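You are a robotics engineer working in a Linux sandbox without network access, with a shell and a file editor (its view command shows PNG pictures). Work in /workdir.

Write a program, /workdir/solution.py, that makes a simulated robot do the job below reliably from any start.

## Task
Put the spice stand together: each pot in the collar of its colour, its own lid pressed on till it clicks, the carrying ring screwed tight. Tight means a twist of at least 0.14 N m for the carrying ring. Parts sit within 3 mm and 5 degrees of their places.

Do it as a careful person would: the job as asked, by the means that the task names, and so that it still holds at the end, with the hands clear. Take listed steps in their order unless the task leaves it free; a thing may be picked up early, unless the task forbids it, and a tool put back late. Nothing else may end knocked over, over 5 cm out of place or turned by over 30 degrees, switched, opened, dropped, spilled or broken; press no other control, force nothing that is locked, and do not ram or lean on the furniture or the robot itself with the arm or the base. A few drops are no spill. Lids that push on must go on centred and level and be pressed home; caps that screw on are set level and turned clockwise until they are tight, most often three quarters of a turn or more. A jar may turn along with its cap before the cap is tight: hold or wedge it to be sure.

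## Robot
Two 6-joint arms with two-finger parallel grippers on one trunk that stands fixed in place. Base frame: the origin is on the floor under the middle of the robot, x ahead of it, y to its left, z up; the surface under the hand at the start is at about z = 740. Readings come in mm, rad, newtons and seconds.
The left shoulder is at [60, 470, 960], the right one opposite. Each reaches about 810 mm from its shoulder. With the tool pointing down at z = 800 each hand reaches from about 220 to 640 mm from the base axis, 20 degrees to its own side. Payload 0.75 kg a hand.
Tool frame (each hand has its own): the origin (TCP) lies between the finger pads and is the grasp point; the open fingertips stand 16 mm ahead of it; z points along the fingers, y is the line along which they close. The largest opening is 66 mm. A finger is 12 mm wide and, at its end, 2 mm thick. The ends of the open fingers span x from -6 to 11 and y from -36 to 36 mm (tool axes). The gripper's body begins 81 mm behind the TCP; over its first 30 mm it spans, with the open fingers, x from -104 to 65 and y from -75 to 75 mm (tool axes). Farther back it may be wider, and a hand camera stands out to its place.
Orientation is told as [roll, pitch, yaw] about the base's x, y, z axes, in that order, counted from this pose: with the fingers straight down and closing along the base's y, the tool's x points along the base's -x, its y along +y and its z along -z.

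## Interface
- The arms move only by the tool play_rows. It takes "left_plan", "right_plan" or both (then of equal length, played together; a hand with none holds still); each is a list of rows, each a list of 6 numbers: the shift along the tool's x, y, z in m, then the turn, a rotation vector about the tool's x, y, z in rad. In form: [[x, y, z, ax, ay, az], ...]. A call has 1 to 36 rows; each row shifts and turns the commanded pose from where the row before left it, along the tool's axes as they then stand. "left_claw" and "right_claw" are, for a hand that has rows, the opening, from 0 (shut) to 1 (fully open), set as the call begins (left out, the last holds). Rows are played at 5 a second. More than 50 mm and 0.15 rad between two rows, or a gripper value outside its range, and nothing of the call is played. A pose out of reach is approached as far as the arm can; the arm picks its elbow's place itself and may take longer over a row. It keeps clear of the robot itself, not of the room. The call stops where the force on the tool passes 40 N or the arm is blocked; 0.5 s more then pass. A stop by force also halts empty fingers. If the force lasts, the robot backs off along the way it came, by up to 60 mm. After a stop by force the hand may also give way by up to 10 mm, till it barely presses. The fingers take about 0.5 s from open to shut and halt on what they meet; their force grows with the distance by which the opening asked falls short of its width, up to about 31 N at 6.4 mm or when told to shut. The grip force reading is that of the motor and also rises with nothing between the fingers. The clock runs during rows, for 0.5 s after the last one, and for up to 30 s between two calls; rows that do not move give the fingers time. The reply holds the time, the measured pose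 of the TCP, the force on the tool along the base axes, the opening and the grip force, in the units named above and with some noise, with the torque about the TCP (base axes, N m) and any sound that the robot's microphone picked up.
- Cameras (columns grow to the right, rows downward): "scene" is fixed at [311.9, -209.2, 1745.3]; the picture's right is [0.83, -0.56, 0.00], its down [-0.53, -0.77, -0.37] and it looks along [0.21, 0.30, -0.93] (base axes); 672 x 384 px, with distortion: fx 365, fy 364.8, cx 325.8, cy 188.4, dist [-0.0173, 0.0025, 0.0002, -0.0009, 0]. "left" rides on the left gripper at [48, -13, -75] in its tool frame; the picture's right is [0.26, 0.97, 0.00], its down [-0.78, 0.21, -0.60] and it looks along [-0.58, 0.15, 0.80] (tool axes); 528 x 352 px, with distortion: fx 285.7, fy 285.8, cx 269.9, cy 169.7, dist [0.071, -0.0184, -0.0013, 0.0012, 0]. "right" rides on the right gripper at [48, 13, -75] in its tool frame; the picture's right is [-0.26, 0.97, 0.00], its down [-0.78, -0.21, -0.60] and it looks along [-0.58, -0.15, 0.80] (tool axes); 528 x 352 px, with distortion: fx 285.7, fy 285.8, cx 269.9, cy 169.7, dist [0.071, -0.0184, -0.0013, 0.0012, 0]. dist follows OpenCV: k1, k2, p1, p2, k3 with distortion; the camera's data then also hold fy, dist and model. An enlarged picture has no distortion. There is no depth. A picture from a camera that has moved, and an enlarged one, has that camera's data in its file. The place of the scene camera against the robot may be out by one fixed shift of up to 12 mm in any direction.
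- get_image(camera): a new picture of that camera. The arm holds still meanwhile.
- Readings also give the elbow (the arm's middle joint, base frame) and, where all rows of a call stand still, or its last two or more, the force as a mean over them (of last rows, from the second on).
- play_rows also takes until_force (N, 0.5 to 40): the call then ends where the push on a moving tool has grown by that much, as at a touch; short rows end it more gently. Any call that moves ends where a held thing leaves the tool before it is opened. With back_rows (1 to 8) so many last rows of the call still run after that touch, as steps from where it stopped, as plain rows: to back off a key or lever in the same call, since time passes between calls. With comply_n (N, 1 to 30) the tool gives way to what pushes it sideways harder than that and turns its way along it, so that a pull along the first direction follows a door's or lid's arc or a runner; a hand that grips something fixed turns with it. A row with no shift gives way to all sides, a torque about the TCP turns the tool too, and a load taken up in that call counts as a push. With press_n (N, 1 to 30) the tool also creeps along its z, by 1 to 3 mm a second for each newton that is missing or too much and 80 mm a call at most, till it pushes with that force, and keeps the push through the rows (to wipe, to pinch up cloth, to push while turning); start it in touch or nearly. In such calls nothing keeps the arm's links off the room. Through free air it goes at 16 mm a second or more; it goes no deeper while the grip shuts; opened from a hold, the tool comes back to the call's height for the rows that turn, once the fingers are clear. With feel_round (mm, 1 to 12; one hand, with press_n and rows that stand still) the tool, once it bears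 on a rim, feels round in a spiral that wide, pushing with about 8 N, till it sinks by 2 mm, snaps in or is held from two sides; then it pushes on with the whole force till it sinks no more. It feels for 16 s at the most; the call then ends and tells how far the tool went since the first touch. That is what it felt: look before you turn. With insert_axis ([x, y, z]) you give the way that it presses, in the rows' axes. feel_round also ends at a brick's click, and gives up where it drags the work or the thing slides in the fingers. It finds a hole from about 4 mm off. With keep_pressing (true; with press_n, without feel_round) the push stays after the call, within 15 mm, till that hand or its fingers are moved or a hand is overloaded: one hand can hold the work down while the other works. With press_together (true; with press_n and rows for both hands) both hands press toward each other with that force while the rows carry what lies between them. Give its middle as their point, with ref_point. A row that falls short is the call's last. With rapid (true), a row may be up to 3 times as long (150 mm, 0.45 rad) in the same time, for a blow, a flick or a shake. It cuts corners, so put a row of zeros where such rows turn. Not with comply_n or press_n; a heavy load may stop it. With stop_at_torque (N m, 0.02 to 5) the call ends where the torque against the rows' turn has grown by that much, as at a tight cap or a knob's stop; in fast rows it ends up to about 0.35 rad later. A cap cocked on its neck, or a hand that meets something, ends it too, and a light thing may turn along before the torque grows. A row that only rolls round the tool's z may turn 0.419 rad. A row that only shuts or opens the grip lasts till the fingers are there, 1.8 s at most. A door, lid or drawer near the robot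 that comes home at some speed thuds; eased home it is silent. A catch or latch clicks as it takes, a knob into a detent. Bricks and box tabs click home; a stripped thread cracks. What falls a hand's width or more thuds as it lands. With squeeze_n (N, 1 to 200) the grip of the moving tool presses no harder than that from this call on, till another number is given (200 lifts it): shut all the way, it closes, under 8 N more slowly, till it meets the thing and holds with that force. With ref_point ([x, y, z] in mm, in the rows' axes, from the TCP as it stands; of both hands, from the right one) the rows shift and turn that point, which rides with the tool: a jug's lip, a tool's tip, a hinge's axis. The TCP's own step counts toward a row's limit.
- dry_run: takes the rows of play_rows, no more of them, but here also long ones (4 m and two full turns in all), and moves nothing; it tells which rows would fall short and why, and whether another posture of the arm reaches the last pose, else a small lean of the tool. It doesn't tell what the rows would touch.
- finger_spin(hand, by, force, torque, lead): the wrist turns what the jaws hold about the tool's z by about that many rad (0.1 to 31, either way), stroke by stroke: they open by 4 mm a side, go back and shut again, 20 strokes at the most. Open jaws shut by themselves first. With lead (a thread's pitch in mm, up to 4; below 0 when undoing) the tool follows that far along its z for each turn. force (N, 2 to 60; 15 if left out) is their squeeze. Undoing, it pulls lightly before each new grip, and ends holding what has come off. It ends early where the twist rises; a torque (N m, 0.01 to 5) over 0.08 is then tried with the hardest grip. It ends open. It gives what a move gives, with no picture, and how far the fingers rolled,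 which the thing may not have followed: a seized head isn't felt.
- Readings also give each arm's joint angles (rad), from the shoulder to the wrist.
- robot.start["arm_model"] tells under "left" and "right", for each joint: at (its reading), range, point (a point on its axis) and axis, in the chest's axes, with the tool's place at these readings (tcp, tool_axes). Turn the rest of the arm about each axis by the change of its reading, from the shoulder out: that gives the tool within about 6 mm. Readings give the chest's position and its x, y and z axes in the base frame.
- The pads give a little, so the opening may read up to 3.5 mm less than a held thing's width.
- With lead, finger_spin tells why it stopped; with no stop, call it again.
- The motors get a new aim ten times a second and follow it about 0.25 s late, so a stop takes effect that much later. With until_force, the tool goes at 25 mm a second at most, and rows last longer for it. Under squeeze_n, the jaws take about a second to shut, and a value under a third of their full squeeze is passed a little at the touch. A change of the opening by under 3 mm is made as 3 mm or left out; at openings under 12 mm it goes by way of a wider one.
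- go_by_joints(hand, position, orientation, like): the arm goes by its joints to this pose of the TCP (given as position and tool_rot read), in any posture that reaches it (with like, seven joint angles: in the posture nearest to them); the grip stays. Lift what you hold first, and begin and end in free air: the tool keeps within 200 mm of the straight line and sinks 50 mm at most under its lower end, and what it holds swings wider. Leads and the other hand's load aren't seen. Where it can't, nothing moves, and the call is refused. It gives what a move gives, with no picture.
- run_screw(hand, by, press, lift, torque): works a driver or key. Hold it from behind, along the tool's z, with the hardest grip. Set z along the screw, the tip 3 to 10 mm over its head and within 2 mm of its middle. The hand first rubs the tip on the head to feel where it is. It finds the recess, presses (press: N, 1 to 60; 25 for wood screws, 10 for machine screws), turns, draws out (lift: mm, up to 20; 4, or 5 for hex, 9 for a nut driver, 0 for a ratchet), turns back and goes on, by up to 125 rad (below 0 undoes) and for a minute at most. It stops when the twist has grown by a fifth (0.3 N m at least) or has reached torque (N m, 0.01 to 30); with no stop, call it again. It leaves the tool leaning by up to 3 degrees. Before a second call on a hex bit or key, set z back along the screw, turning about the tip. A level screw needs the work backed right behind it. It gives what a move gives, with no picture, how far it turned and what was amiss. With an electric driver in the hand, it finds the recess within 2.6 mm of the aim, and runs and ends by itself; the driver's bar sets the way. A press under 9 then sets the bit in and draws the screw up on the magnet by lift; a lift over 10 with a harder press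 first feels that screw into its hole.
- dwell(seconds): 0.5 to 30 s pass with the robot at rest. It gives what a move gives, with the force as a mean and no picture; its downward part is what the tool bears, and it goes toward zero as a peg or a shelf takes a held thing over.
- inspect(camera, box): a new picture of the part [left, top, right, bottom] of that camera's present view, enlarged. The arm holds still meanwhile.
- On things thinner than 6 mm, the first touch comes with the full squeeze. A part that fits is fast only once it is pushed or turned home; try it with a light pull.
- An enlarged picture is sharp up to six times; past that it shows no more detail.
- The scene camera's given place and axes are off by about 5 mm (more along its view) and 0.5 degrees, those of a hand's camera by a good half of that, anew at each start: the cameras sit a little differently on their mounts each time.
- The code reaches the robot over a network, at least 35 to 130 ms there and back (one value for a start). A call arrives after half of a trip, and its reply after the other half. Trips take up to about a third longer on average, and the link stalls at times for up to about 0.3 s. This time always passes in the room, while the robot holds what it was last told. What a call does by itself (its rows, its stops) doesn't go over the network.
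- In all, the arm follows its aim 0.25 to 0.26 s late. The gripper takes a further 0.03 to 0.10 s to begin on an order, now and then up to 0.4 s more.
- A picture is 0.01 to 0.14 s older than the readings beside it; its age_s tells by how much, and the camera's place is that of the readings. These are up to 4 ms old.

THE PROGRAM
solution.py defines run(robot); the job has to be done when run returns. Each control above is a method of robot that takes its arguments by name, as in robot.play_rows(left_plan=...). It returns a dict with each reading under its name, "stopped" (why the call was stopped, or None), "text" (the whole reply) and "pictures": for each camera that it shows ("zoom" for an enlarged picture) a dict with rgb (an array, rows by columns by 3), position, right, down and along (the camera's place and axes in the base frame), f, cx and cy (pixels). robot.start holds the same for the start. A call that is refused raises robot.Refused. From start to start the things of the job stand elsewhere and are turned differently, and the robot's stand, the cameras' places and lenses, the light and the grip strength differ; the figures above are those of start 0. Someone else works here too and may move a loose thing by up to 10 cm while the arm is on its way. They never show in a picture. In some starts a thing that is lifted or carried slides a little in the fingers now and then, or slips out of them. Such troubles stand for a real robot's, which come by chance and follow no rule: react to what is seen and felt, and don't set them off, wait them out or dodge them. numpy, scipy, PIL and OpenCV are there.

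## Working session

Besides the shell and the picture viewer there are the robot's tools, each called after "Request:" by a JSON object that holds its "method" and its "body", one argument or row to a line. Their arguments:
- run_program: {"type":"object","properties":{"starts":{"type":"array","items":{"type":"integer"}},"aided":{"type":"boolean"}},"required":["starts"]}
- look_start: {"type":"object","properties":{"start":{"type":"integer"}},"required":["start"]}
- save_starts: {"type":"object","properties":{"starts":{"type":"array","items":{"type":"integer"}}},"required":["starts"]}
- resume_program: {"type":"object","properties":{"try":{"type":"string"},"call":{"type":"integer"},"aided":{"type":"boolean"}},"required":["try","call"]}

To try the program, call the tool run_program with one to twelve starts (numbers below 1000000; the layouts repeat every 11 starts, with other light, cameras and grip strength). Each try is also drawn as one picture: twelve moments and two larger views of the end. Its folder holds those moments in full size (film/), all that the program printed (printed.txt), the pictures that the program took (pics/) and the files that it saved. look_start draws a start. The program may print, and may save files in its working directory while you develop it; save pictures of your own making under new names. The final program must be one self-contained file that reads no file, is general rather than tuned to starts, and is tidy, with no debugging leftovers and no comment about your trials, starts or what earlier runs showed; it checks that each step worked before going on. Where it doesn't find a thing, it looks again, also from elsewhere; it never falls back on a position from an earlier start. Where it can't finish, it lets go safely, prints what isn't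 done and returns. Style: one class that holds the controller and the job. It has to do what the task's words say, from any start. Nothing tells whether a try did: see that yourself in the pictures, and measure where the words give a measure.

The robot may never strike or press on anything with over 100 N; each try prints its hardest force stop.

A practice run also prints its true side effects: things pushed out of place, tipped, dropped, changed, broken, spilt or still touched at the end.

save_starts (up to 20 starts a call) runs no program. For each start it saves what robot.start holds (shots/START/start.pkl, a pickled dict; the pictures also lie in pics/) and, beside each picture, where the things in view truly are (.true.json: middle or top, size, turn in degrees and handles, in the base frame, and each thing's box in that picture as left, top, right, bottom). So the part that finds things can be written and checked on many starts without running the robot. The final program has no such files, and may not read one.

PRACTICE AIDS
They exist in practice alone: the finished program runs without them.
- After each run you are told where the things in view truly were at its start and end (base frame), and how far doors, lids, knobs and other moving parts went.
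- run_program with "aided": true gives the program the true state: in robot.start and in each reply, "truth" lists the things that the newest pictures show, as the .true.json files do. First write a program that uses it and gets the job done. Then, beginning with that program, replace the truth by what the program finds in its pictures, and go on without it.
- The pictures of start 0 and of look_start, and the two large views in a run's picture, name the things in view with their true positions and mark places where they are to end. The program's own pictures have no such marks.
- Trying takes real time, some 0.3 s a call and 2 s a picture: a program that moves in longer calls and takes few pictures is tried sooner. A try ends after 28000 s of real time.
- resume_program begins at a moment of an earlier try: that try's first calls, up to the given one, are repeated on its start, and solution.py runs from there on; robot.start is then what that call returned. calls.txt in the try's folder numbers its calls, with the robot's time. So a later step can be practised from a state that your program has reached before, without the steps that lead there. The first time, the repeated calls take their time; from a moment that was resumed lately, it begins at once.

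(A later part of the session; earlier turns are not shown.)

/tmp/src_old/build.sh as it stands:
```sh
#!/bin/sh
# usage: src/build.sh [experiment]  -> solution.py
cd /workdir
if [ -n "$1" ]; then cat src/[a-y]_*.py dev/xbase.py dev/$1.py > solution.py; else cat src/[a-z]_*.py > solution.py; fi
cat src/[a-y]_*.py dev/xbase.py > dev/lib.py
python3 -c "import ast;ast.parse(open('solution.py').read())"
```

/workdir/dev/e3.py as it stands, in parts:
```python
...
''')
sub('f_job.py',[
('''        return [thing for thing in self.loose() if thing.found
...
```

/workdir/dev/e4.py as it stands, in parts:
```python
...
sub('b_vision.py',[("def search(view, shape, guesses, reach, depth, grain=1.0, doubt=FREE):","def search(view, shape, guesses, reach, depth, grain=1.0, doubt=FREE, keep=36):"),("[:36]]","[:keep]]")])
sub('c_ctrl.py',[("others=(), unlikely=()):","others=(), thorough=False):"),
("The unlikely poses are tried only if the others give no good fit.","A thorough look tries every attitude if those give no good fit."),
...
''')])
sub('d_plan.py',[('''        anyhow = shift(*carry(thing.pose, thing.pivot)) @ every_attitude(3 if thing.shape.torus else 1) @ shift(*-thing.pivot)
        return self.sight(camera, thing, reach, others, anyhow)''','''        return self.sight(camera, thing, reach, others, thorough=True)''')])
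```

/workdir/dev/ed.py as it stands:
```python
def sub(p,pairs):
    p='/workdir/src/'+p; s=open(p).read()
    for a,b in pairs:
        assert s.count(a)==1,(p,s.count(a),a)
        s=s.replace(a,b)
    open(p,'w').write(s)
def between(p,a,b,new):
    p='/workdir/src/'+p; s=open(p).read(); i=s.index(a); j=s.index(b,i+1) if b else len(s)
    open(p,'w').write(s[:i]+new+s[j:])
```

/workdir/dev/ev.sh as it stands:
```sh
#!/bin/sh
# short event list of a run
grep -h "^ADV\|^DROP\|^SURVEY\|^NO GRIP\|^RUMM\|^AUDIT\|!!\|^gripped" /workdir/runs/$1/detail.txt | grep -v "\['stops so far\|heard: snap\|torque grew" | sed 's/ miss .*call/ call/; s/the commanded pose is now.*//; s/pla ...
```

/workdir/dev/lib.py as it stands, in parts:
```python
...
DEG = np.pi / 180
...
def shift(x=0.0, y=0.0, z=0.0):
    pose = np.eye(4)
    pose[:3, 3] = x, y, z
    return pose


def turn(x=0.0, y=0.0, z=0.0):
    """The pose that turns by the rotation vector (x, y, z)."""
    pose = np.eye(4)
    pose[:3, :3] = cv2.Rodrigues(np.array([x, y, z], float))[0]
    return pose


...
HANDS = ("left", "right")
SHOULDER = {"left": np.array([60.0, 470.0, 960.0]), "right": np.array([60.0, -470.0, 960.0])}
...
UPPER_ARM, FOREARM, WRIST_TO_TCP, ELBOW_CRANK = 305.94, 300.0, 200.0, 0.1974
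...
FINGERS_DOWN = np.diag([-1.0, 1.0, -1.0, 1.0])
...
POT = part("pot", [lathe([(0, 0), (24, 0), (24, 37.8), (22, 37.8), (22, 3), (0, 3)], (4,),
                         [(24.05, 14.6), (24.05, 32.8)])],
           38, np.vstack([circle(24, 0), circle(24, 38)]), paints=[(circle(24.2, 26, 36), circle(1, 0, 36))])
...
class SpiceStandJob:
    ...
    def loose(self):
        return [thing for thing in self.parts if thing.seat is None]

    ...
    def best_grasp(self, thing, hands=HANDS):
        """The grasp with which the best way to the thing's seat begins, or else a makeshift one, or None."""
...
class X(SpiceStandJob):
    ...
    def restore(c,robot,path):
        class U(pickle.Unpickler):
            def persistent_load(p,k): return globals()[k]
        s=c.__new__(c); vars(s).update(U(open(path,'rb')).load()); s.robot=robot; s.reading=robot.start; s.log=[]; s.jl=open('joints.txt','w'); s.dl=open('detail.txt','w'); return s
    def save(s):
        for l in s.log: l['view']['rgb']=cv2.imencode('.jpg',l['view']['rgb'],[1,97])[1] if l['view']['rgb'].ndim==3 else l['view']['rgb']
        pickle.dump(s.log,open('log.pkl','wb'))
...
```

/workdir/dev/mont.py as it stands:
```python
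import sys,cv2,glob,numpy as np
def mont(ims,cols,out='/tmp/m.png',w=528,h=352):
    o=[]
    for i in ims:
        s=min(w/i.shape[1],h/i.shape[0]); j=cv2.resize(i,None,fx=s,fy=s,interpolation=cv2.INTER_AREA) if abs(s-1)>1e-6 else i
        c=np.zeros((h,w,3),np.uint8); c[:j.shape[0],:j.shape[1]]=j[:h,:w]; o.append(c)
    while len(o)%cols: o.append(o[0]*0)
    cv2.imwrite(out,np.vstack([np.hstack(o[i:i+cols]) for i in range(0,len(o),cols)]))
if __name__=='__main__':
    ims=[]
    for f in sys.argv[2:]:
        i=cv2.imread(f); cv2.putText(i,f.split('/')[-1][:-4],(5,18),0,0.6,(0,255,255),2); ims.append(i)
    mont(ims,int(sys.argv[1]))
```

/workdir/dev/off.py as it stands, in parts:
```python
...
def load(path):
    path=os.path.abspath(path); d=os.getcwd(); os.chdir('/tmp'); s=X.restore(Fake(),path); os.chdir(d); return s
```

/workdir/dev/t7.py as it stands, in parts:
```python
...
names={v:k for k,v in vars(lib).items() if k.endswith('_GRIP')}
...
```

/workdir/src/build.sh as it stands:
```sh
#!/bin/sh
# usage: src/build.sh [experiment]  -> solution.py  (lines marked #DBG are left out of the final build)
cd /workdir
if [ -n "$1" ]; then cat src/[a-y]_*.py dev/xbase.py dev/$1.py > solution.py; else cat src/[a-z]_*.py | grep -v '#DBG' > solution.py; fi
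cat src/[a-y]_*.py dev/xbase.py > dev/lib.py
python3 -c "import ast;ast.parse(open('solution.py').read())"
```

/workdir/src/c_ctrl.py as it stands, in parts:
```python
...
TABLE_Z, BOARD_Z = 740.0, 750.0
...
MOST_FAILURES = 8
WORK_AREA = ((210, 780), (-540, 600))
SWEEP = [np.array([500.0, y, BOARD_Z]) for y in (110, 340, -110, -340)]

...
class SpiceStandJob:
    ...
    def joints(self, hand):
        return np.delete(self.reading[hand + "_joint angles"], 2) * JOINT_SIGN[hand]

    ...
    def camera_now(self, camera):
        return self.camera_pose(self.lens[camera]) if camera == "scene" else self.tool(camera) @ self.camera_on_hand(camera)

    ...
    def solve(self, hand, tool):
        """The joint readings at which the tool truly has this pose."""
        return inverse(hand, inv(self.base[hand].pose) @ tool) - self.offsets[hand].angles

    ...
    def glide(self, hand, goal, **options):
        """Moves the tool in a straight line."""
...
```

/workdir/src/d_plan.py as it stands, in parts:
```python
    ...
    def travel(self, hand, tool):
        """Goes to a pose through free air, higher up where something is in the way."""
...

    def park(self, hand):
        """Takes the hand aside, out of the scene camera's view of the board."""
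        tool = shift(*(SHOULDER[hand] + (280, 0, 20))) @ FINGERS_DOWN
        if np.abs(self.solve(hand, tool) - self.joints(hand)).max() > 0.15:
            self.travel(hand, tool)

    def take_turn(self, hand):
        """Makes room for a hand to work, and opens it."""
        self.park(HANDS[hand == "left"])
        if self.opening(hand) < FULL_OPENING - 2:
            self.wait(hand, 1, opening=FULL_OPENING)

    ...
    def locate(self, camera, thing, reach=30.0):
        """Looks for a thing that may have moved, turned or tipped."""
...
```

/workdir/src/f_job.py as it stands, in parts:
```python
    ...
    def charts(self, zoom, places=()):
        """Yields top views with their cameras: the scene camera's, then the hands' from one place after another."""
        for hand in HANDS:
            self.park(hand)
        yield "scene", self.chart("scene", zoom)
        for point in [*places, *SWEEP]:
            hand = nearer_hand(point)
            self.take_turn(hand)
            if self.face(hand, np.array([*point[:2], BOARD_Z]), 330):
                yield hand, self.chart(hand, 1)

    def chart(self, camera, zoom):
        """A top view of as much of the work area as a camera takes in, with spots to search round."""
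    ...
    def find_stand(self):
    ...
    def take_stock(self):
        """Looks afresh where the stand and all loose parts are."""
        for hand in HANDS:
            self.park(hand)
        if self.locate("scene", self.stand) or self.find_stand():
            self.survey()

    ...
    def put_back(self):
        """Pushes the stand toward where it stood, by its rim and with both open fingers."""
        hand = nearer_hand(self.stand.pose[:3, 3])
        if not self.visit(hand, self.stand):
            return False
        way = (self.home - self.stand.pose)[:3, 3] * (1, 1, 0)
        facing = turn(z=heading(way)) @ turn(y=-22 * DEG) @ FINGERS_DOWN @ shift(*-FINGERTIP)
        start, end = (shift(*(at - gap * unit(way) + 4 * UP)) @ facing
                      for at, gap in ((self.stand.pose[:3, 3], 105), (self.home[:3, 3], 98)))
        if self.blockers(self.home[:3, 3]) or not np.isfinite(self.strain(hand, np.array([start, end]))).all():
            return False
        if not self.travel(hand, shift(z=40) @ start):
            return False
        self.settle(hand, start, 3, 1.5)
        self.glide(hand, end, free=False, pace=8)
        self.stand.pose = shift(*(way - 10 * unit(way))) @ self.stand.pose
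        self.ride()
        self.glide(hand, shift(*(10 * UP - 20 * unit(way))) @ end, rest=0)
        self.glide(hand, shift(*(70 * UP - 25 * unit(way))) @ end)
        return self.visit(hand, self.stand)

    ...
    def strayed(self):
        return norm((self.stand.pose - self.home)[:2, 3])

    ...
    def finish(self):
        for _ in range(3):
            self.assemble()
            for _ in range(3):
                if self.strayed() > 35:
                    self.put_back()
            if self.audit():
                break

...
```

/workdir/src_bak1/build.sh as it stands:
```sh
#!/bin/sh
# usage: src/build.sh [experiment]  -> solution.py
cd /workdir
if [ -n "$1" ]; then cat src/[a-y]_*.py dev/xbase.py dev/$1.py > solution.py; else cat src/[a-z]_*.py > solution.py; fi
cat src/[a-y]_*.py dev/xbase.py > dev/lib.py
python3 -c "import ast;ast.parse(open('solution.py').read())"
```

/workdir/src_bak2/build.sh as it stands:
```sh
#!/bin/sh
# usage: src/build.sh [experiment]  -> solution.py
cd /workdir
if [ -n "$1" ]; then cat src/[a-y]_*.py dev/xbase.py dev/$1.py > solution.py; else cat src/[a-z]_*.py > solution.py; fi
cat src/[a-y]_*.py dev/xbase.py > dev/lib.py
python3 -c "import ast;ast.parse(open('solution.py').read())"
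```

View /tmp/m.png

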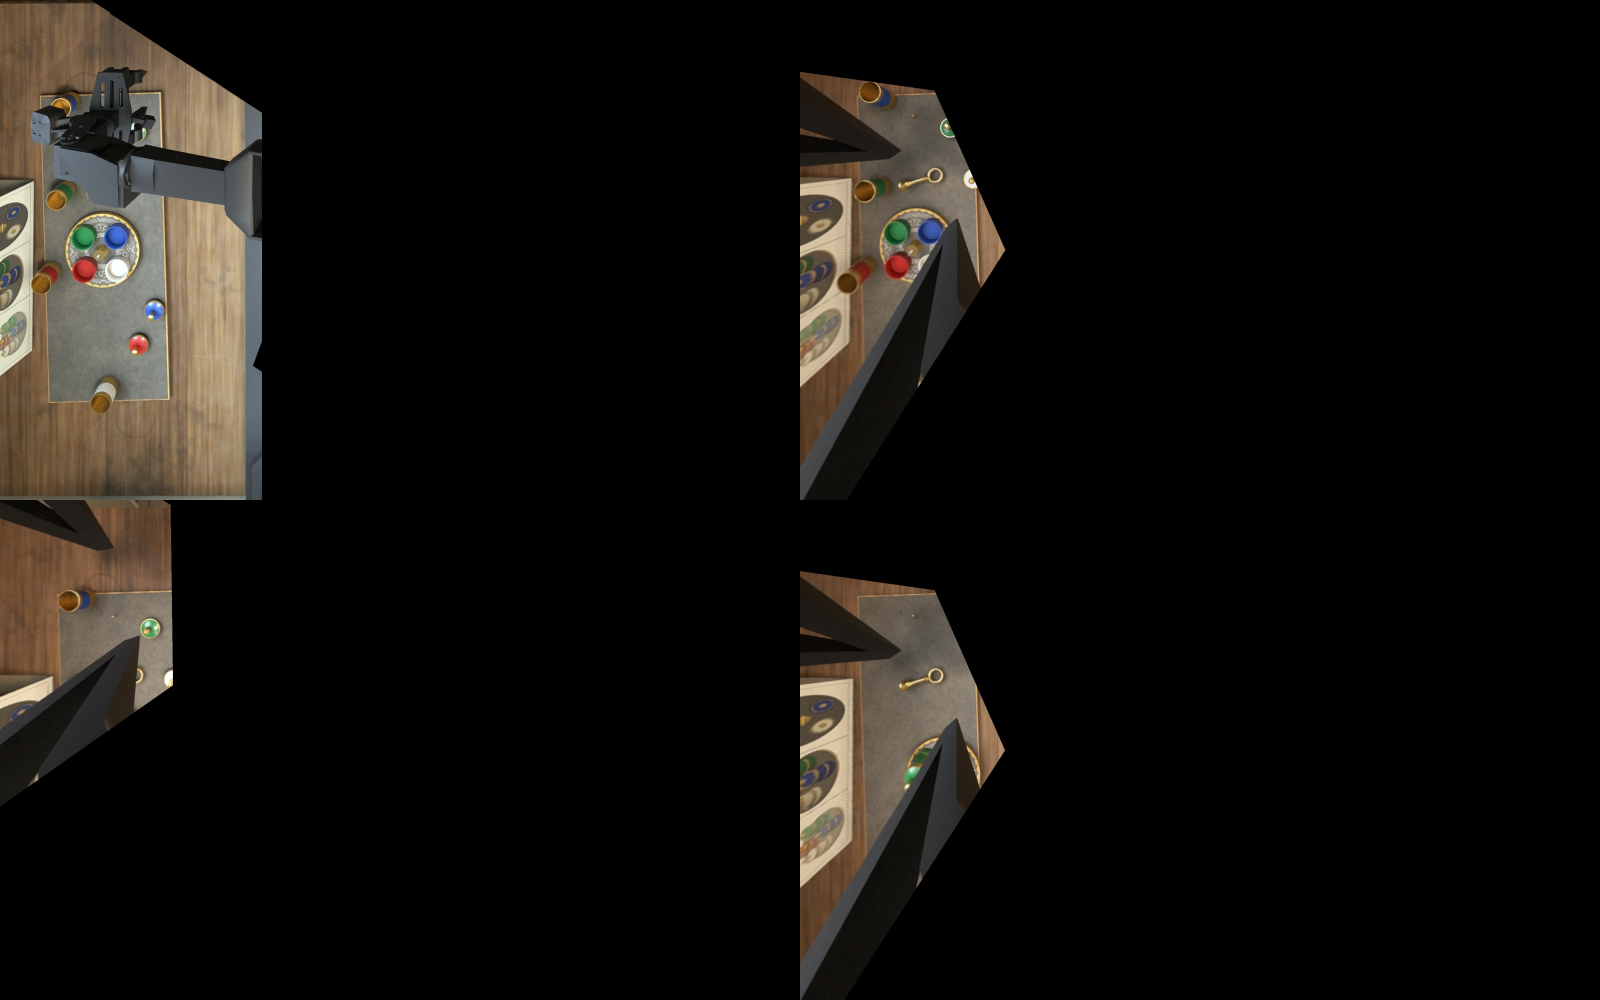

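```bash
cd /workdir; python3 - <<'E'
import glob,json,numpy as np,re
np.set_printoptions(precision=2,suppress=True)
seen={}
for d in sorted(glob.glob('shots/*'))+sorted(glob.glob('runs/038_*')):
    fs=sorted(glob.glob(d+'/pics/*scene*.json'))
    fs=[f for f in fs if 'true' not in f]
    if not fs: print(d,'none', sorted(glob.glob(d+'/pics/*'))[:3]); continue
    j=json.load(open(fs[0])); print(d,np.array(j['position']).round(),np.array(j['along']),j.get('f'))
E
```

```text
shots/0 [ 312. -209. 1745.] [ 0.21  0.3  -0.93] 365.0
shots/1 [ 130.  275. 2080.] [ 0.31 -0.19 -0.93] 519.0
shots/10 [ 327.  -57. 1745.] [ 0.16  0.23 -0.96] 389.4
shots/11 [ 278.  158. 1799.] [ 0.24 -0.06 -0.97] 519.0
shots/12 [ 110.  -28. 2096.] [ 0.27  0.04 -0.96] 519.0
shots/13 [ 300.  144. 1757.] [ 0.25 -0.12 -0.96] 519.0
shots/14 [ 218. -192. 1767.] [ 0.27  0.22 -0.94] 369.8
shots/15 [ 254. -123. 1736.] [ 0.26  0.08 -0.96] 400.1
shots/16 [ 271.  202. 1768.] [ 0.15 -0.18 -0.97] 387.9
shots/17 [ 223.  -52. 1929.] [ 0.21  0.09 -0.97] 481.3
shots/18 [ 296. -276. 1733.] [ 0.19  0.31 -0.93] 398.2
shots/19 [ 225. -220. 1863.] [ 0.21  0.2  -0.96] 432.7
shots/2 [ 304.  171. 1754.] [ 0.22 -0.14 -0.96] 519.0
shots/3 [ 301.  302. 1793.] [ 0.14 -0.25 -0.96] 464.3
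shots/4 [ 248.  218. 1710.] [ 0.3  -0.19 -0.94] 479.6
shots/5 [  45. -564. 1938.] [ 0.35  0.46 -0.82] 519.0
shots/6 [ 298.  123. 1797.] [ 0.2  -0.05 -0.98] 484.7
shots/7 [ 292.  -84. 1766.] [ 0.21  0.06 -0.98] 435.6
shots/8 [ 132. -364. 1823.] [ 0.3   0.33 -0.9 ] 480.1
shots/9 [ 318.  313. 1762.] [ 0.12 -0.25 -0.96] 419.5
runs/038_start110 [ 296.  189. 1800.] [ 0.21 -0.11 -0.97] 519.0
runs/038_start111 [ 266.   62. 1777.] [ 0.23 -0.01 -0.97] 443.8
runs/038_start112 [ 197. -218. 2070.] [ 0.25  0.19 -0.95] 519.0
runs/038_start113 [ 293.  313. 1788.] [ 0.15 -0.27 -0.95] 467.2
runs/038_start114 [ 282.  206. 1723.] [ 0.19 -0.23 -0.95] 438.1
runs/038_start115 [ -25. -784. 1737.] [ 0.4   0.6  -0.69] 519.0
runs/038_start116 [ 249. -134. 1768.] [ 0.2   0.17 -0.96] 352.5
runs/038_start117 [ 329.  -85. 1773.] [ 0.17  0.05 -0.98] 427.4
runs/038_start118 [ 240.  -62. 1858.] [ 0.2   0.07 -0.98] 438.9
runs/038_start119 [ 284.  258. 1770.] [ 0.15 -0.22 -0.96] 441.5
runs/038_start120 [  55.  143. 2047.] [ 0.36 -0.   -0.93] 519.0
```

Request:
{"method": "save_starts", "body": {
  "starts": [130,131,132,133,134,135,136,137,138,139,140,141,142,143,144,145,146,147,148,149]
}}

```text
shots/130: start.pkl, pics/000_scene.true.json, pics/000_right.true.json, pics/000_left.true.json
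shots/131: start.pkl, pics/000_scene.true.json, pics/000_right.true.json, pics/000_left.true.json
shots/132: start.pkl, pics/000_scene.true.json, pics/000_right.true.json, pics/000_left.true.json
shots/133: start.pkl, pics/000_scene.true.json, pics/000_right.true.json, pics/000_left.true.json
shots/134: start.pkl, pics/000_scene.true.json, pics/000_right.true.json, pics/000_left.true.json
shots/135: start.pkl, pics/000_scene.true.json, pics/000_right.true.json, pics/000_left.true.json
shots/136: start.pkl, pics/000_scene.true.json, pics/000_right.true.json, pics/000_left.true.json
shots/137: start.pkl, pics/000_scene.true.json, pics/000_right.true.json, pics/000_left.true.json
shots/138: start.pkl, pics/000_scene.true.json, pics/000_right.true.json, pics/000_left.true.json
shots/139: start.pkl, pics/000_scene.true.json, pics/000_right.true.json, pics/000_left.true.json
shots/140: start.pkl, pics/000_scene.true.json, pics/000_right.true.json, pics/000_left.true.json
shots/141: start.pkl, pics/000_scene.true.json, pics/000_right.true.json, pics/000_left.true.json
shots/142: start.pkl, pics/000_scene.true.json, pics/000_right.true.json, pics/000_left.true.json
shots/143: start.pkl, pics/000_scene.true.json, pics/000_right.true.json, pics/000_left.true.json
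shots/144: start.pkl, pics/000_scene.true.json, pics/000_right.true.json, pics/000_left.true.json
shots/145: start.pkl, pics/000_scene.true.json, pics/000_right.true.json, pics/000_left.true.json
shots/146: start.pkl, pics/000_scene.true.json, pics/000_right.true.json, pics/000_left.true.json
shots/147: start.pkl, pics/000_scene.true.json, pics/000_right.true.json, pics/000_left.true.json
shots/148: start.pkl, pics/000_scene.true.json, pics/000_right.true.json, pics/000_left.true.json
shots/149: start.pkl, pics/000_scene.true.json, pics/000_right.true.json, pics/000_left.true.json
```

```bash
cd /workdir; python3 - <<'E'
import glob,json,numpy as np,re
np.set_printoptions(precision=2,suppress=True)
for n in range(130,150):
    j=json.load(open('shots/%d/pics/000_scene.json'%n)); print(n,n%11,np.array(j['position']).round(),np.array(j['along']),j.get('f'))
E
python3 dev/mont.py 2 runs/038_start115/film/$(ls runs/038_start115/film | head -1) shots/5/pics/000_scene.png shots/137/pics/000_scene.png shots/148/pics/000_scene.png; ls runs/038_start115/film
```

```text
130 9 [ 121.  375. 2071.] [ 0.24 -0.26 -0.93] 519.0
131 10 [ 278. -151. 1707.] [ 0.2   0.3  -0.93] 421.4
132 0 [ 280.  148. 1800.] [ 0.23 -0.04 -0.97] 519.0
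133 1 [ 304.   99. 1783.] [ 0.22 -0.03 -0.97] 430.9
134 2 [ 188.  337. 2058.] [ 0.23 -0.22 -0.95] 519.0
135 3 [ 278. -241. 1765.] [ 0.3   0.28 -0.91] 471.1
136 4 [ 313.  173. 1739.] [ 0.15 -0.19 -0.97] 430.2
137 5 [ 297.  128. 1787.] [ 0.13 -0.11 -0.99] 397.1
138 6 [ 248.   45. 1787.] [ 0.3   0.01 -0.95] 519.0
139 7 [ 297.   -0. 1768.] [ 0.19  0.   -0.98] 462.7
140 8 [ 336. -285. 1705.] [ 0.22  0.33 -0.92] 458.4
141 9 [ 314.   69. 1798.] [ 0.15  0.   -0.99] 449.4
142 10 [ 320.  231. 1754.] [ 0.18 -0.06 -0.98] 442.5
143 0 [ 323.  192. 1805.] [ 0.17 -0.11 -0.98] 502.2
144 1 [ 221.  187. 1753.] [ 0.35 -0.16 -0.92] 508.3
145 2 [ 291.  106. 1758.] [ 0.26 -0.06 -0.96] 519.0
146 3 [ 296.  211. 1812.] [ 0.17 -0.18 -0.97] 458.9
147 4 [ 319. -121. 1752.] [ 0.16  0.12 -0.98] 353.1
148 5 [ 312.  149. 1787.] [ 0.1  -0.13 -0.99] 373.7
149 6 [ 255. -208. 1751.] [ 0.21  0.24 -0.95] 336.4
00_0s.png
01_30s.png
02_136s.png
03_214s.png
04_267s.png
05_339s.png
06_425s.png
07_527s.png
08_651s.png
09_823s.png
10_1045s.png
11_1294s.png
```

View /tmp/m.png

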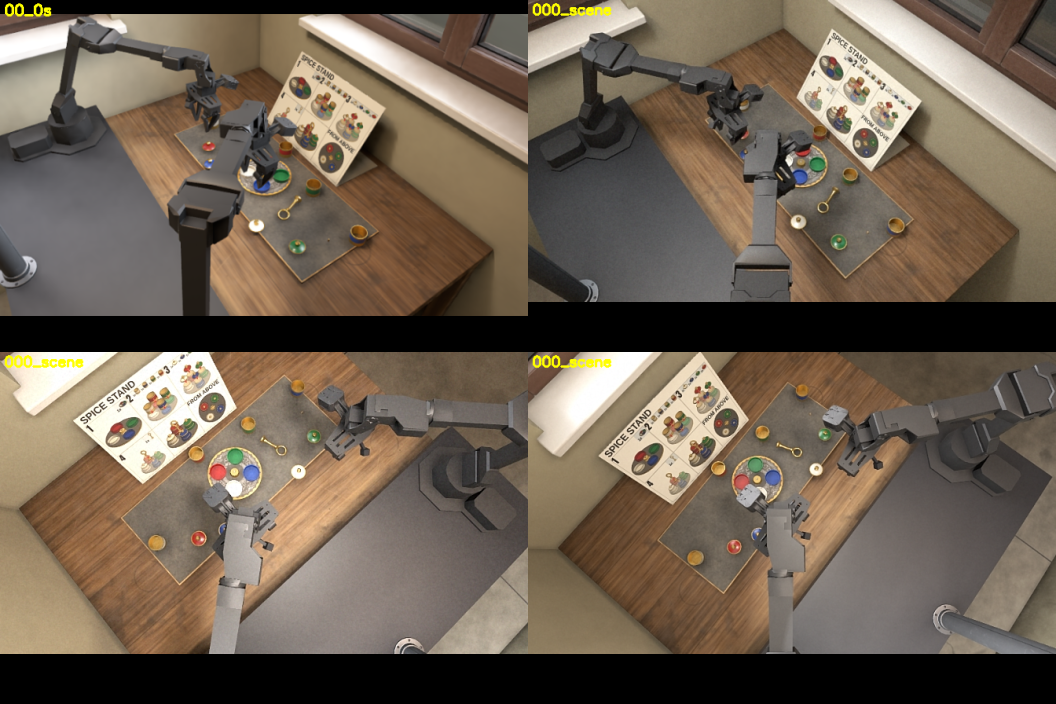

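```bash
cd /workdir/dev; python3 - <<'E'
from ed import *
sub('c_ctrl.py',[
("WORK_AREA = ((210, 780), (-540, 600))\nSWEEP = [np.array([500.0, y, BOARD_Z]) for y in (110, 340, -110, -340)]",
 "WORK_AREA = ((195, 780), (-540, 600))\nSWEEP = [np.array([x, y, BOARD_Z]) for x in (500, 290) for y in (110, 340, -110, -340)]")])
between('d_plan.py',"    def park(self, hand):","    def take_turn(",'''    def park(self, hand, inward=0.0):
        """Takes the hand aside; `inward` swings it from there toward the robot's middle."""
        tool = shift(*SHOULDER[hand]) @ turn(z=-inward * np.sign(SHOULDER[hand][1])) @ shift(280, 0, 20) @ FINGERS_DOWN
        if np.abs(self.solve(hand, tool) - self.joints(hand)).max() > 0.15:
            self.travel(hand, tool)

    def clear_view(self):
        """Parks both hands where they hide nothing of the board from the scene camera."""
        eye = self.camera_now("scene")[:3, 3]
        for hand in HANDS:
            ray = SHOULDER[hand] + (280, 0, 20 + WRIST_TO_TCP) - eye
            x, y, _ = eye + ray * (BOARD_Z - eye[2]) / ray[2]
            self.park(hand, 65 * DEG if x > 340 and abs(y) < 570 else 0)

''')
sub('f_job.py',[
("""        for hand in HANDS:
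            self.park(hand)
        yield "scene", self.chart("scene", zoom)
""","""        self.clear_view()
        yield "scene", self.chart("scene", zoom)
"""),
("yield hand, self.chart(hand, 1)","yield hand, self.chart(hand, 1.9)"),
("""        for hand in HANDS:
            self.park(hand)
        if self.locate("scene", self.stand) or self.find_stand():
""","""        self.clear_view()
        if self.locate("scene", self.stand) or self.find_stand():
"""),
("""        self.glide(hand, end, free=False, pace=8)
""","""        for stroke in np.linspace(start, end, int(norm(way) / 25) + 2)[1:]:
            self.glide(hand, stroke, pace=8)
"""),
("""                if self.strayed() > 35:
                    self.put_back()
""","""                if self.strayed() > 35 and not self.put_back():
                    self.take_stock()
"""),
])
E
cd ..; src/build.sh x9; cat dev/off.py; cat dev/t13.py
```

```text
from lib import *
import lib,os
class Fake:
    class Refused(Exception): pass
    def __init__(s): s.start={}
def load(path):
    path=os.path.abspath(path); d=os.getcwd(); os.chdir('/tmp'); s=X.restore(Fake(),path); os.chdir(d); return s
from t7 import *
from t10 import getchart
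for p in('037_start14/state','037_start5/state','037_start10/state'):
    import glob
    f=max(glob.glob('../runs/'+p+'*.pkl'),key=lambda f:int(f.split('state')[1][:-4])); s=load(f); th=s.parts[-1]; print(f,carry(inv(s.stand.pose)@th.pose,th.pivot),th.pose[2,:3].round(2)); show(s,th)
    b=s.berth(th,th.pose@SYMMETRY['ring'],GRIPS['ring']+MAKESHIFT_GRIPS['ring']); print([(k[0][0],names[k[1]],round(float(c.min()),1)) for k,c in b.costs.items() if np.isfinite(c.min())])
s=load('../runs/037_start1/state204.pkl'); f=sorted(glob.glob('../runs/037_start1/chart2*.pkl'))[0]; v,d=getchart(f); print(f,d['truth']['red spice pot'])
print([(round(c.weight),c.middle.round()) for c in s.candidates(v,POT,False)]); u=project(v,carry(inv(v.told),d['truth']['red spice pot']['centre']))
cv2.imwrite('/tmp/m.png',cv2.resize(cv2.getRectSubPix(v.rgb[:,:,::-1].copy(),(300,300),(float(u[0]),float(u[1]))),None,fx=2,fy=2))
```

```bash
cd /workdir/dev; cat t7.py t8.py; cat > t14.py <<'E'
from t7 import *
s=load('../runs/037_start1/state204.pkl')
th=next(t for t in s.loose() if t.kind=='pot'); th.found=True
for y in(-300,-150,0,98,250,400):
  for x,yaw in((196,0),(196,180),(200,20),(200,90),(200,-90),(225,45)):
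    att=turn(z=yaw*DEG)@turn(x=90*DEG); th.pose=shift(x,y,764)@att@shift(*-POT.middle)
    g=s.best_grasp(th); print((x,y,yaw),None if g is None else (g.hand[0],names[g.grip],round(g.cost)),end=' | ')
  print()
E
python3 t14.py
```

```text
from off import *
names={v:k for k,v in vars(lib).items() if k.endswith('_GRIP')}
def show(s,th):
    t0=time.time(); g=s.best_grasp(th)
    if g is None: print('  none'); return
    T=th.pose@g.local; print('  ',g.hand,names[g.grip],'cost %.1f tilt %.0f roll %.0f'%(g.cost,180-tilt_of(T)/DEG,np.arcsin(T[2,1])/DEG),'%.1fs'%(time.time()-t0),end=' -> ')
    s.held[g.hand]=SimpleNamespace(thing=th,pose=inv(g.local),grip=g.grip); p=s.best_placing(g.hand); del s.held[g.hand]
    if p: T=p.pose@g.local; print(p.is_seat,p.pose[:3,3],'tilt %.0f tool %.0f'%(tilt_of(p.pose)/DEG,180-tilt_of(T)/DEG),'cost %.1f'%p.cost)
    else: print(None)
if __name__=='__main__':
    s=load('../runs/036_start14/state602.pkl'); th=s.parts[-1]; show(s,th)
from t7 import *
s=load('../runs/036_start14/state602.pkl'); rng=np.random.default_rng(0)
ring=s.parts[-1]; lid=s.parts[4]; pot=s.parts[0]
print(s.stand.pose[:3,3],s.back_line)
for th,tilt in((ring,95.4),(lid,134),(lid,0),(pot,90),(pot,0),(pot,180)):
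    old=th.pose,th.seat; th.seat=None; th.pose=turn(x=tilt*DEG); onward=s.onward_costs(s.berths(th)); rows=[]
    for x in (220,240,280,340,420,500,580,640,680,700,720):
        r=''
        for y in range(-500,580,60):
            ok=0; pl=0
            for k in range(4):
                A=turn(z=rng.uniform(0,6.3))@turn(x=tilt*DEG); c=carry(A,th.shape.hull); m=carry(A,th.pivot)
                th.pose=shift(x-m[0],y-m[1],(750 if 420<x<700 else 740)-c[:,2].min())@A
                b=s.berth(th,th.pose@SYMMETRY[th.kind],GRIPS[th.kind]+MAKESHIFT_GRIPS[th.kind])
                ok+=any(np.isfinite(c).any() for c in b.costs.values()); pl+=any(np.isfinite(c+onward.get(k,np.inf)).any() for k,c in b.costs.items())
            r+=' ' if s.on_stand(th) else '.' if pl==4 else 'm' if ok==4 else str(ok)
        rows.append('%d %s'%(x,r))
    th.pose,th.seat=old
    globals().setdefault('R',[]).append(['%-22s'%(th.kind+str(tilt))]+rows)
for r in zip(*R): print(' | '.join(r))
(196, -300, 0) ('r', 'END_GRIP', 56) | (196, -300, 180) ('r', 'END_GRIP', 54) | (200, -300, 20) ('r', 'WALL_GRIP', 55) | (200, -300, 90) ('r', 'POT_GRIP', 13) | (200, -300, -90) None | (225, -300, 45) ('r', 'POT_GRIP', 13) | 
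(196, -150, 0) ('r', 'END_GRIP', 56) | (196, -150, 180) ('r', 'END_GRIP', 54) | (200, -150, 20) ('r', 'WALL_GRIP', 55) | (200, -150, 90) ('r', 'POT_GRIP', 13) | (200, -150, -90) None | (225, -150, 45) ('r', 'POT_GRIP', 13) | 
(196, 0, 0) ('r', 'END_GRIP', 56) | (196, 0, 180) ('r', 'END_GRIP', 54) | (200, 0, 20) ('r', 'WALL_GRIP', 55) | (200, 0, 90) ('l', 'POT_GRIP', 14) | (200, 0, -90) None | (225, 0, 45) ('r', 'POT_GRIP', 13) | 
(196, 98, 0) ('l', 'END_GRIP', 56) | (196, 98, 180) ('l', 'END_GRIP', 54) | (200, 98, 20) ('l', 'WALL_GRIP', 55) | (200, 98, 90) ('l', 'POT_GRIP', 13) | (200, 98, -90) None | (225, 98, 45) ('r', 'POT_GRIP', 13) | 
(196, 250, 0) ('l', 'END_GRIP', 56) | (196, 250, 180) ('l', 'END_GRIP', 54) | (200, 250, 20) ('l', 'WALL_GRIP', 55) | (200, 250, 90) ('l', 'POT_GRIP', 13) | (200, 250, -90) None | (225, 250, 45) ('l', 'POT_GRIP', 13) | 
(196, 400, 0) ('l', 'END_GRIP', 58) | (196, 400, 180) ('l', 'END_GRIP', 54) | (200, 400, 20) ('l', 'WALL_GRIP', 55) | (200, 400, 90) ('l', 'POT_GRIP', 13) | (200, 400, -90) None | (225, 400, 45) ('l', 'POT_GRIP', 13) | 
```

```bash
cd /workdir; grep -l restore dev/x*.py; cat dev/x10.py | head -20; for s in 1 14 5 10; do echo "== $s"; dev/ev.sh 037_start$s | grep -v "^gripped\|ok seated" | head -24; ls runs/037_start$s/state*.pkl | sed 's/.*state//; s/.pkl//' | sort -n | tr '\n' ' '; done
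```

```text
dev/x6.py
dev/xbase.py

def run(robot):
    s=X(robot); rng=np.random.default_rng(0); out=[]
    for h in HANDS: s.anchor(h)
    for h in HANDS: s.park(h)
    for h in HANDS: s.anchor(h)
    n=0
    while n<260:
        h=HANDS[n%2]; sg=1 if h=='right' else -1
        p=np.array([rng.uniform(200,380),sg*rng.uniform(-350,200),rng.uniform(760,900)])
        T=shift(*p)@turn(z=rng.uniform(-1.6,1.6))@turn(y=-rng.uniform(0,55)*DEG)@FINGERS_DOWN@turn(z=rng.uniform(-3,3))
        q=inverse(h,T)
        if not((q>JOINT_LOW)&(q<JOINT_HIGH)).all(): continue
        n+=1
        qs=np.linspace(s.aim[h],q,37); P=[forward(h,x) for x in qs]
        rows=[np.r_[m[:3,3]/1000,rotation_vector(m)].tolist() for m in (inv(a)@b for a,b in zip(P[:-1],P[1:]))]
        try: t=robot.dry_run(**{h+'_plan':rows})['text']
        except robot.Refused as e: t='REF '+str(e)
        out.append((h,qs,t))
    pickle.dump(out,open('dry.pkl','wb'))
== 1
SURVEY #45 new:  lost: []
DROP blue pot #143 rel [  86.9 -201.2   19. ] tilt 0
ADV blue pot FAILED  #125 336
SURVEY #160 new: ['pot'] lost: []
ADV red pot ok  #162 392
DROP red pot #200 rel [-306.5  -15.6   14. ] tilt 90
ADV red pot FAILED  #182 421
SURVEY #228 new: ['pot'] lost: []
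RUMMAGE red pot True [ 43.9 -34.8  27.8] 0 299
DROP blue lid #346 rel [-189.5    4.5    5. ] tilt 0
ADV blue lid FAILED  #330 713
SURVEY #363 new: ['lid'] lost: []
DROP green lid #383 rel [ 15.7 -86.7  22. ] tilt 0
ADV green lid FAILED  #366 770
SURVEY #400 new: ['lid'] lost: []
ADV green lid FAILED  #403 845
AUDIT False 457
SURVEY #482 new: ['pot'] lost: []
NO GRIP green pot 486
ADV green pot FAILED  #484 965
SURVEY #509 new: [] lost: ['green pot']
RUMMAGE green pot True [ 37.7 -31.   18.6] 48 516
NO GRIP green pot 520
ADV green pot FAILED  #516 1076
25 78 94 125 147 182 204 262 296 330 350 387 458 487 529 578 642 742 821 848 890 935 964 1016 1057 1099 1128 1154 1201 1244 1276 1325 1346 1403 1466 1498 1523 1544 1568 1619 1640 1715 == 14
SURVEY #38 new:  lost: []
ADV blue pot ok  #108 228
   !! 146  250.3 ['stopped in row 7 (left hand): the held thing left the tool; 
ADV blue pot FAILED  #135 250
SURVEY #163 new: ['pot'] lost: []
ADV green lid ok  #287 477
DROP green lid #330 rel [-245.1   63.7    3. ] tilt 133
ADV green lid FAILED  #310 509
SURVEY #347 new: ['lid'] lost: []
   !! 361  554.1 ['stopped in row 7 (right hand): the held thing left the tool; 
ADV white lid FAILED  #350 554
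SURVEY #378 new: ['lid'] lost: []
DROP red lid #400 rel [-69.3  -1.9  31. ] tilt 44
ADV red lid FAILED  #381 607
SURVEY #417 new: ['lid'] lost: []
   !! 468  704.5 ['heard: thud']
DROP blue lid #472 rel [42.8 89.7 20. ] tilt 18
ADV blue lid FAILED  #455 708
SURVEY #489 new: ['lid'] lost: []
   !! 496  744.7 ['the left upper arm leant on something, up to 51 N', 'hardest press of base, trunk or arm so far: 49 N', 'stopped in row 4 (left han
NO GRIP green lid 496
ADV green lid FAILED  #492 745
   !! 497  745.7 ['the left upper arm leant on something, up to 14 N', 'hardest press of base, trunk or arm so far: 49 N']
   !! 498  748.8 ['hardest press of base, trunk or arm so far: 49 N']
25 76 92 108 135 150 196 227 256 287 310 334 365 404 455 476 508 559 608 614 650 669 720 745 772 789 823 875 906 934 957 1009 1023 1036 1049 1062 1075 1088 == 5
SURVEY #38 new:  lost: []
ADV blue lid ok  #57 129
DROP green pot #179 rel [ 120.3 -236.9   24. ] tilt 90
ADV green pot FAILED  #162 288
SURVEY #196 new: ['pot'] lost: []
DROP red pot #217 rel [ 87.  105.2  24. ] tilt 90
ADV red pot FAILED  #198 343
SURVEY #234 new: ['pot'] lost: []
ADV red pot ok  #303 511
DROP red lid #481 rel [ 37.8 142.5  13. ] tilt 133
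ADV red lid FAILED  #460 725
SURVEY #503 new: ['lid'] lost: []
ADV red lid ok  #505 822
ADV ring ok  #564 912
DROP ring #605 rel [-72.9  57.7  12. ] tilt 101
ADV ring FAILED  #587 943
SURVEY #633 new: ['ring'] lost: []
NO GRIP ring 636
ADV ring FAILED  #636 1092
AUDIT True 646
SURVEY #660 new: [] lost: []
NO GRIP ring 660
ADV ring FAILED  #660 1104
SURVEY #673 new: [] lost: []
25 79 95 110 127 162 183 221 266 303 328 363 398 431 460 485 528 564 587 609 647 661 674 687 700 713 726 == 10
SURVEY #38 new:  lost: []
DROP white pot #93 rel [ -7.1 115.2  19. ] tilt 0
ADV white pot FAILED  #73 150
SURVEY #110 new: ['pot'] lost: []
DROP green pot #163 rel [ 35.9 -42.1  27. ] tilt 0
ADV green pot FAILED  #142 239
SURVEY #180 new: ['pot'] lost: []
DROP blue lid #260 rel [ 0.3 66.8 31. ] tilt 43
ADV blue lid FAILED  #242 372
SURVEY #289 new: ['lid'] lost: []
ADV white lid ok  #328 562
DROP white lid #373 rel [-40.3  41.1  56. ] tilt 0
ADV white lid FAILED  #349 598
SURVEY #403 new: ['lid'] lost: []
DROP red lid #491 rel [38.8 35.7 60. ] tilt 49
ADV red lid FAILED  #474 833
SURVEY #508 new: ['lid'] lost: []
ADV ring ok  #547 955
DROP ring #594 rel [ 2.  75.5 17. ] tilt 94
ADV ring FAILED  #568 996
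SURVEY #611 new: ['ring'] lost: []
NO GRIP ring 614
ADV ring FAILED  #614 1031
AUDIT True 624
25 73 97 142 167 187 216 242 264 328 349 377 436 474 495 547 568 598 625 639 652 665 678 691 704 
```

```bash
cd /workdir; cat > dev/x12.py <<'E'

CASES=['037_start1/state204','037_start5/state609','037_start10/state598','037_start14/state476']
def run(robot):
    ss=[X.restore(robot,'/workdir/runs/%s.pkl'%c) for c in CASES]
    k=int(np.argmin([sum(norm(s.aim[h]-s.joints(h)) for h in HANDS) for s in ss])); print(CASES[k])
    s=X.restore(robot,'/workdir/runs/%s.pkl'%CASES[k]); s.work=s.finish
    try: s.run()
    finally: s.save()
E
src/build.sh x12; sed -n '204,205p' runs/037_start1/calls.txt | cut -c1-150; grep "^204 " runs/037_start1/joints.txt | cut -c1-80
```

```text
204 427.2 s play_rows
205 430.2 s play_rows
204 427.2 l wait<step_done<assemble<finish<work aim [-0.645  0.675  0.871 -0.017
```

Request:
{"method": "resume_program", "body": {
  "try": "037_start10",
  "call": 598,
  "aided": true
}}

```text
start 10: the program ran to its end; ended at 1356 s after 201 calls; force stops 0; side effects: none; picture: runs/040_start10/film.png
truly, at the start (base frame, mm): round spice stand middle [539.0, 115.0, 766.0], turned -94.0 degrees; red spice pot middle [685.0, 129.0, 769.0], turned -101.0 degrees; green spice pot middle [639.0, 295.0, 769.0], turned 63.0 degrees; blue spice pot middle [594.0, -108.0, 769.0], turned -92.0 degrees; white spice pot middle [540.0, 461.0, 769.0], turned 80.0 degrees; red pot lid middle [422.0, 401.0, 764.0], turned 105.0 degrees; green pot lid middle [486.0, -50.0, 764.0], turned -23.0 degrees; blue pot lid middle [472.0, 294.0, 764.0], turned -25.0 degrees; white pot lid middle [443.0, -219.0, 764.0], turned -134.0 degrees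; carrying ring middle [654.0, -149.0, 759.0], turned -24.0 degrees; grey felt board middle [549.0, 139.0, 750.0], turned -92.0 degrees
truly, at the end (base frame, mm): round spice stand middle [515.0, 133.0, 766.0], turned -93.0 degrees; red spice pot middle [557.0, 171.0, 777.0], turned -47.0 degrees; green spice pot middle [552.0, 91.0, 777.0], turned 33.0 degrees; blue spice pot middle [474.0, 95.0, 777.0], turned -36.0 degrees; white spice pot middle [477.0, 175.0, 777.0], turned 110.0 degrees; red pot lid middle [557.0, 171.0, 805.0], turned -90.0 degrees; green pot lid middle [552.0, 91.0, 805.0], turned -86.0 degrees; blue pot lid middle [474.0, 95.0, 805.0], turned -63.0 degrees; white pot lid middle [477.0, 175.0, 805.0], turned -77.0 degrees; carrying ring middle [515.0, 133.0, 821.0], turned 116.0 degrees
037_start10/state598
   !! 629 play_rows 1051.2 ['stopped in row 6 (left hand): the held thing left the tool; the commanded pose is now the measured one']
ADV ring FAILED  #615 1051
The spice stand is put together.
```

Request:
{"method": "resume_program", "body": {
  "try": "037_start5",
  "call": 609,
  "aided": true
}}

```text
start 5: the program ran to its end; ended at 1470 s after 219 calls; force stops 0; side effects: none; picture: runs/041_start5/film.png
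truly, at the start (base frame, mm): round spice stand middle [543.0, 13.0, 766.0], turned -88.0 degrees; red spice pot middle [672.0, 68.0, 769.0], turned -94.0 degrees; green spice pot middle [635.0, -131.0, 769.0], turned 99.0 degrees; blue spice pot middle [624.0, -349.0, 769.0], turned 89.0 degrees; white spice pot middle [531.0, 352.0, 769.0], turned -127.0 degrees; red pot lid middle [456.0, 245.0, 764.0], turned -171.0 degrees; green pot lid middle [460.0, -276.0, 764.0], turned 166.0 degrees; blue pot lid middle [417.0, 161.0, 764.0], turned 112.0 degrees; white pot lid middle [404.0, -150.0, 764.0], turned -130.0 degrees; carrying ring middle [525.0, -151.0, 759.0], turned -72.0 degrees; grey felt board middle [543.0, 13.0, 750.0], turned -88.0 degrees
truly, at the end (base frame, mm): round spice stand middle [541.0, 22.0, 766.0], turned -86.0 degrees; red spice pot middle [577.0, 64.0, 777.0], turned 118.0 degrees; green spice pot middle [582.0, -15.0, 777.0], turned -93.0 degrees; blue spice pot middle [504.0, -20.0, 777.0], turned 80.0 degrees; white spice pot middle [499.0, 59.0, 777.0], turned -156.0 degrees; red pot lid middle [577.0, 64.0, 805.0], turned 151.0 degrees; green pot lid middle [582.0, -15.0, 805.0], turned 94.0 degrees; blue pot lid middle [504.0, -20.0, 805.0], turned -33.0 degrees; white pot lid middle [499.0, 59.0, 805.0], turned 4.0 degrees; carrying ring middle [541.0, 22.0, 821.0], turned 123.0 degrees
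037_start5/state609
The spice stand is put together.
```

Request:
{"method": "resume_program", "body": {
  "try": "037_start1",
  "call": 204,
  "aided": true
}}

```text
start 1: the program ran to its end; ended at 1862 s after 706 calls; force stops 0; side effects: none; picture: runs/042_start1/film.png
truly, at the start (base frame, mm): round spice stand middle [546.0, 77.0, 766.0], turned -90.0 degrees; red spice pot middle [648.0, -55.0, 769.0], turned -179.0 degrees; green spice pot middle [600.0, 237.0, 769.0], turned -90.0 degrees; blue spice pot middle [661.0, -231.0, 769.0], turned 118.0 degrees; white spice pot middle [638.0, 343.0, 769.0], turned 145.0 degrees; red pot lid middle [476.0, 398.0, 764.0], turned -120.0 degrees; green pot lid middle [426.0, -110.0, 764.0], turned 110.0 degrees; blue pot lid middle [410.0, 262.0, 764.0], turned 42.0 degrees; white pot lid middle [440.0, -187.0, 764.0], turned -39.0 degrees; carrying ring middle [530.0, -298.0, 758.0], turned 22.0 degrees; grey felt board middle [546.0, 77.0, 750.0], turned -90.0 degrees
truly, at the end (base frame, mm): round spice stand middle [534.0, 85.0, 766.0], turned -85.0 degrees; red spice pot middle [196.0, 98.0, 764.0], turned 2.0 degrees; green spice pot middle [577.0, 50.0, 777.0], turned 161.0 degrees; blue spice pot middle [499.0, 42.0, 777.0], turned -154.0 degrees; white spice pot middle [492.0, 121.0, 777.0], turned -105.0 degrees; red pot lid middle [475.0, 398.0, 764.0], turned -120.0 degrees; green pot lid middle [577.0, 50.0, 805.0], turned 102.0 degrees; blue pot lid middle [499.0, 42.0, 805.0], turned -71.0 degrees; white pot lid middle [492.0, 121.0, 805.0], turned 10.0 degrees; carrying ring middle [534.0, 85.0, 821.0], turned 120.0 degrees
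037_start1/state204
ADV red pot FAILED  #321 664
ADV red pot FAILED  #518 1136
Not in place: red pot, red lid
```

Request:
{"method": "resume_program", "body": {
  "try": "037_start14",
  "call": 476,
  "aided": true
}}

```text
start 14: the program ran to its end; ended at 1509 s after 451 calls; force stops 0; side effects: none; picture: runs/043_start14/film.png
truly, at the start (base frame, mm): round spice stand middle [560.0, 33.0, 766.0], turned 90.0 degrees; red spice pot middle [700.0, 202.0, 769.0], turned 76.0 degrees; green spice pot middle [588.0, 238.0, 769.0], turned -129.0 degrees; blue spice pot middle [579.0, -222.0, 769.0], turned 73.0 degrees; white spice pot middle [614.0, 360.0, 769.0], turned 84.0 degrees; red pot lid middle [464.0, 277.0, 764.0], turned 173.0 degrees; green pot lid middle [412.0, -184.0, 764.0], turned 40.0 degrees; blue pot lid middle [485.0, 376.0, 764.0], turned -140.0 degrees; white pot lid middle [488.0, -106.0, 764.0], turned -152.0 degrees; carrying ring middle [681.0, -224.0, 757.0], turned -140.0 degrees; grey felt board middle [559.0, 48.0, 750.0], turned -92.0 degrees
truly, at the end (base frame, mm): round spice stand middle [555.0, 49.0, 766.0], turned 88.0 degrees; red spice pot middle [514.0, 11.0, 777.0], turned 148.0 degrees; green spice pot middle [517.0, 90.0, 777.0], turned -39.0 degrees; blue spice pot middle [596.0, 87.0, 777.0], turned -73.0 degrees; white spice pot middle [593.0, 8.0, 777.0], turned 8.0 degrees; red pot lid middle [514.0, 11.0, 805.0], turned 19.0 degrees; green pot lid middle [517.0, 90.0, 805.0], turned 173.0 degrees; blue pot lid middle [596.0, 87.0, 805.0], turned 12.0 degrees; white pot lid middle [593.0, 8.0, 805.0], turned 125.0 degrees; carrying ring middle [555.0, 49.0, 821.0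], turned 118.0 degrees
037_start14/state476
   !! 531 play_rows 801.1 ['stopped in row 7 (left hand): the held thing left the tool; the commanded pose is now the measured one']
ADV green lid FAILED  #516 801
   !! 769 play_rows 1165.0 ['stopped in row 7 (left hand): the held thing left the tool; the commanded pose is now the measured one']
The spice stand is put together.
```

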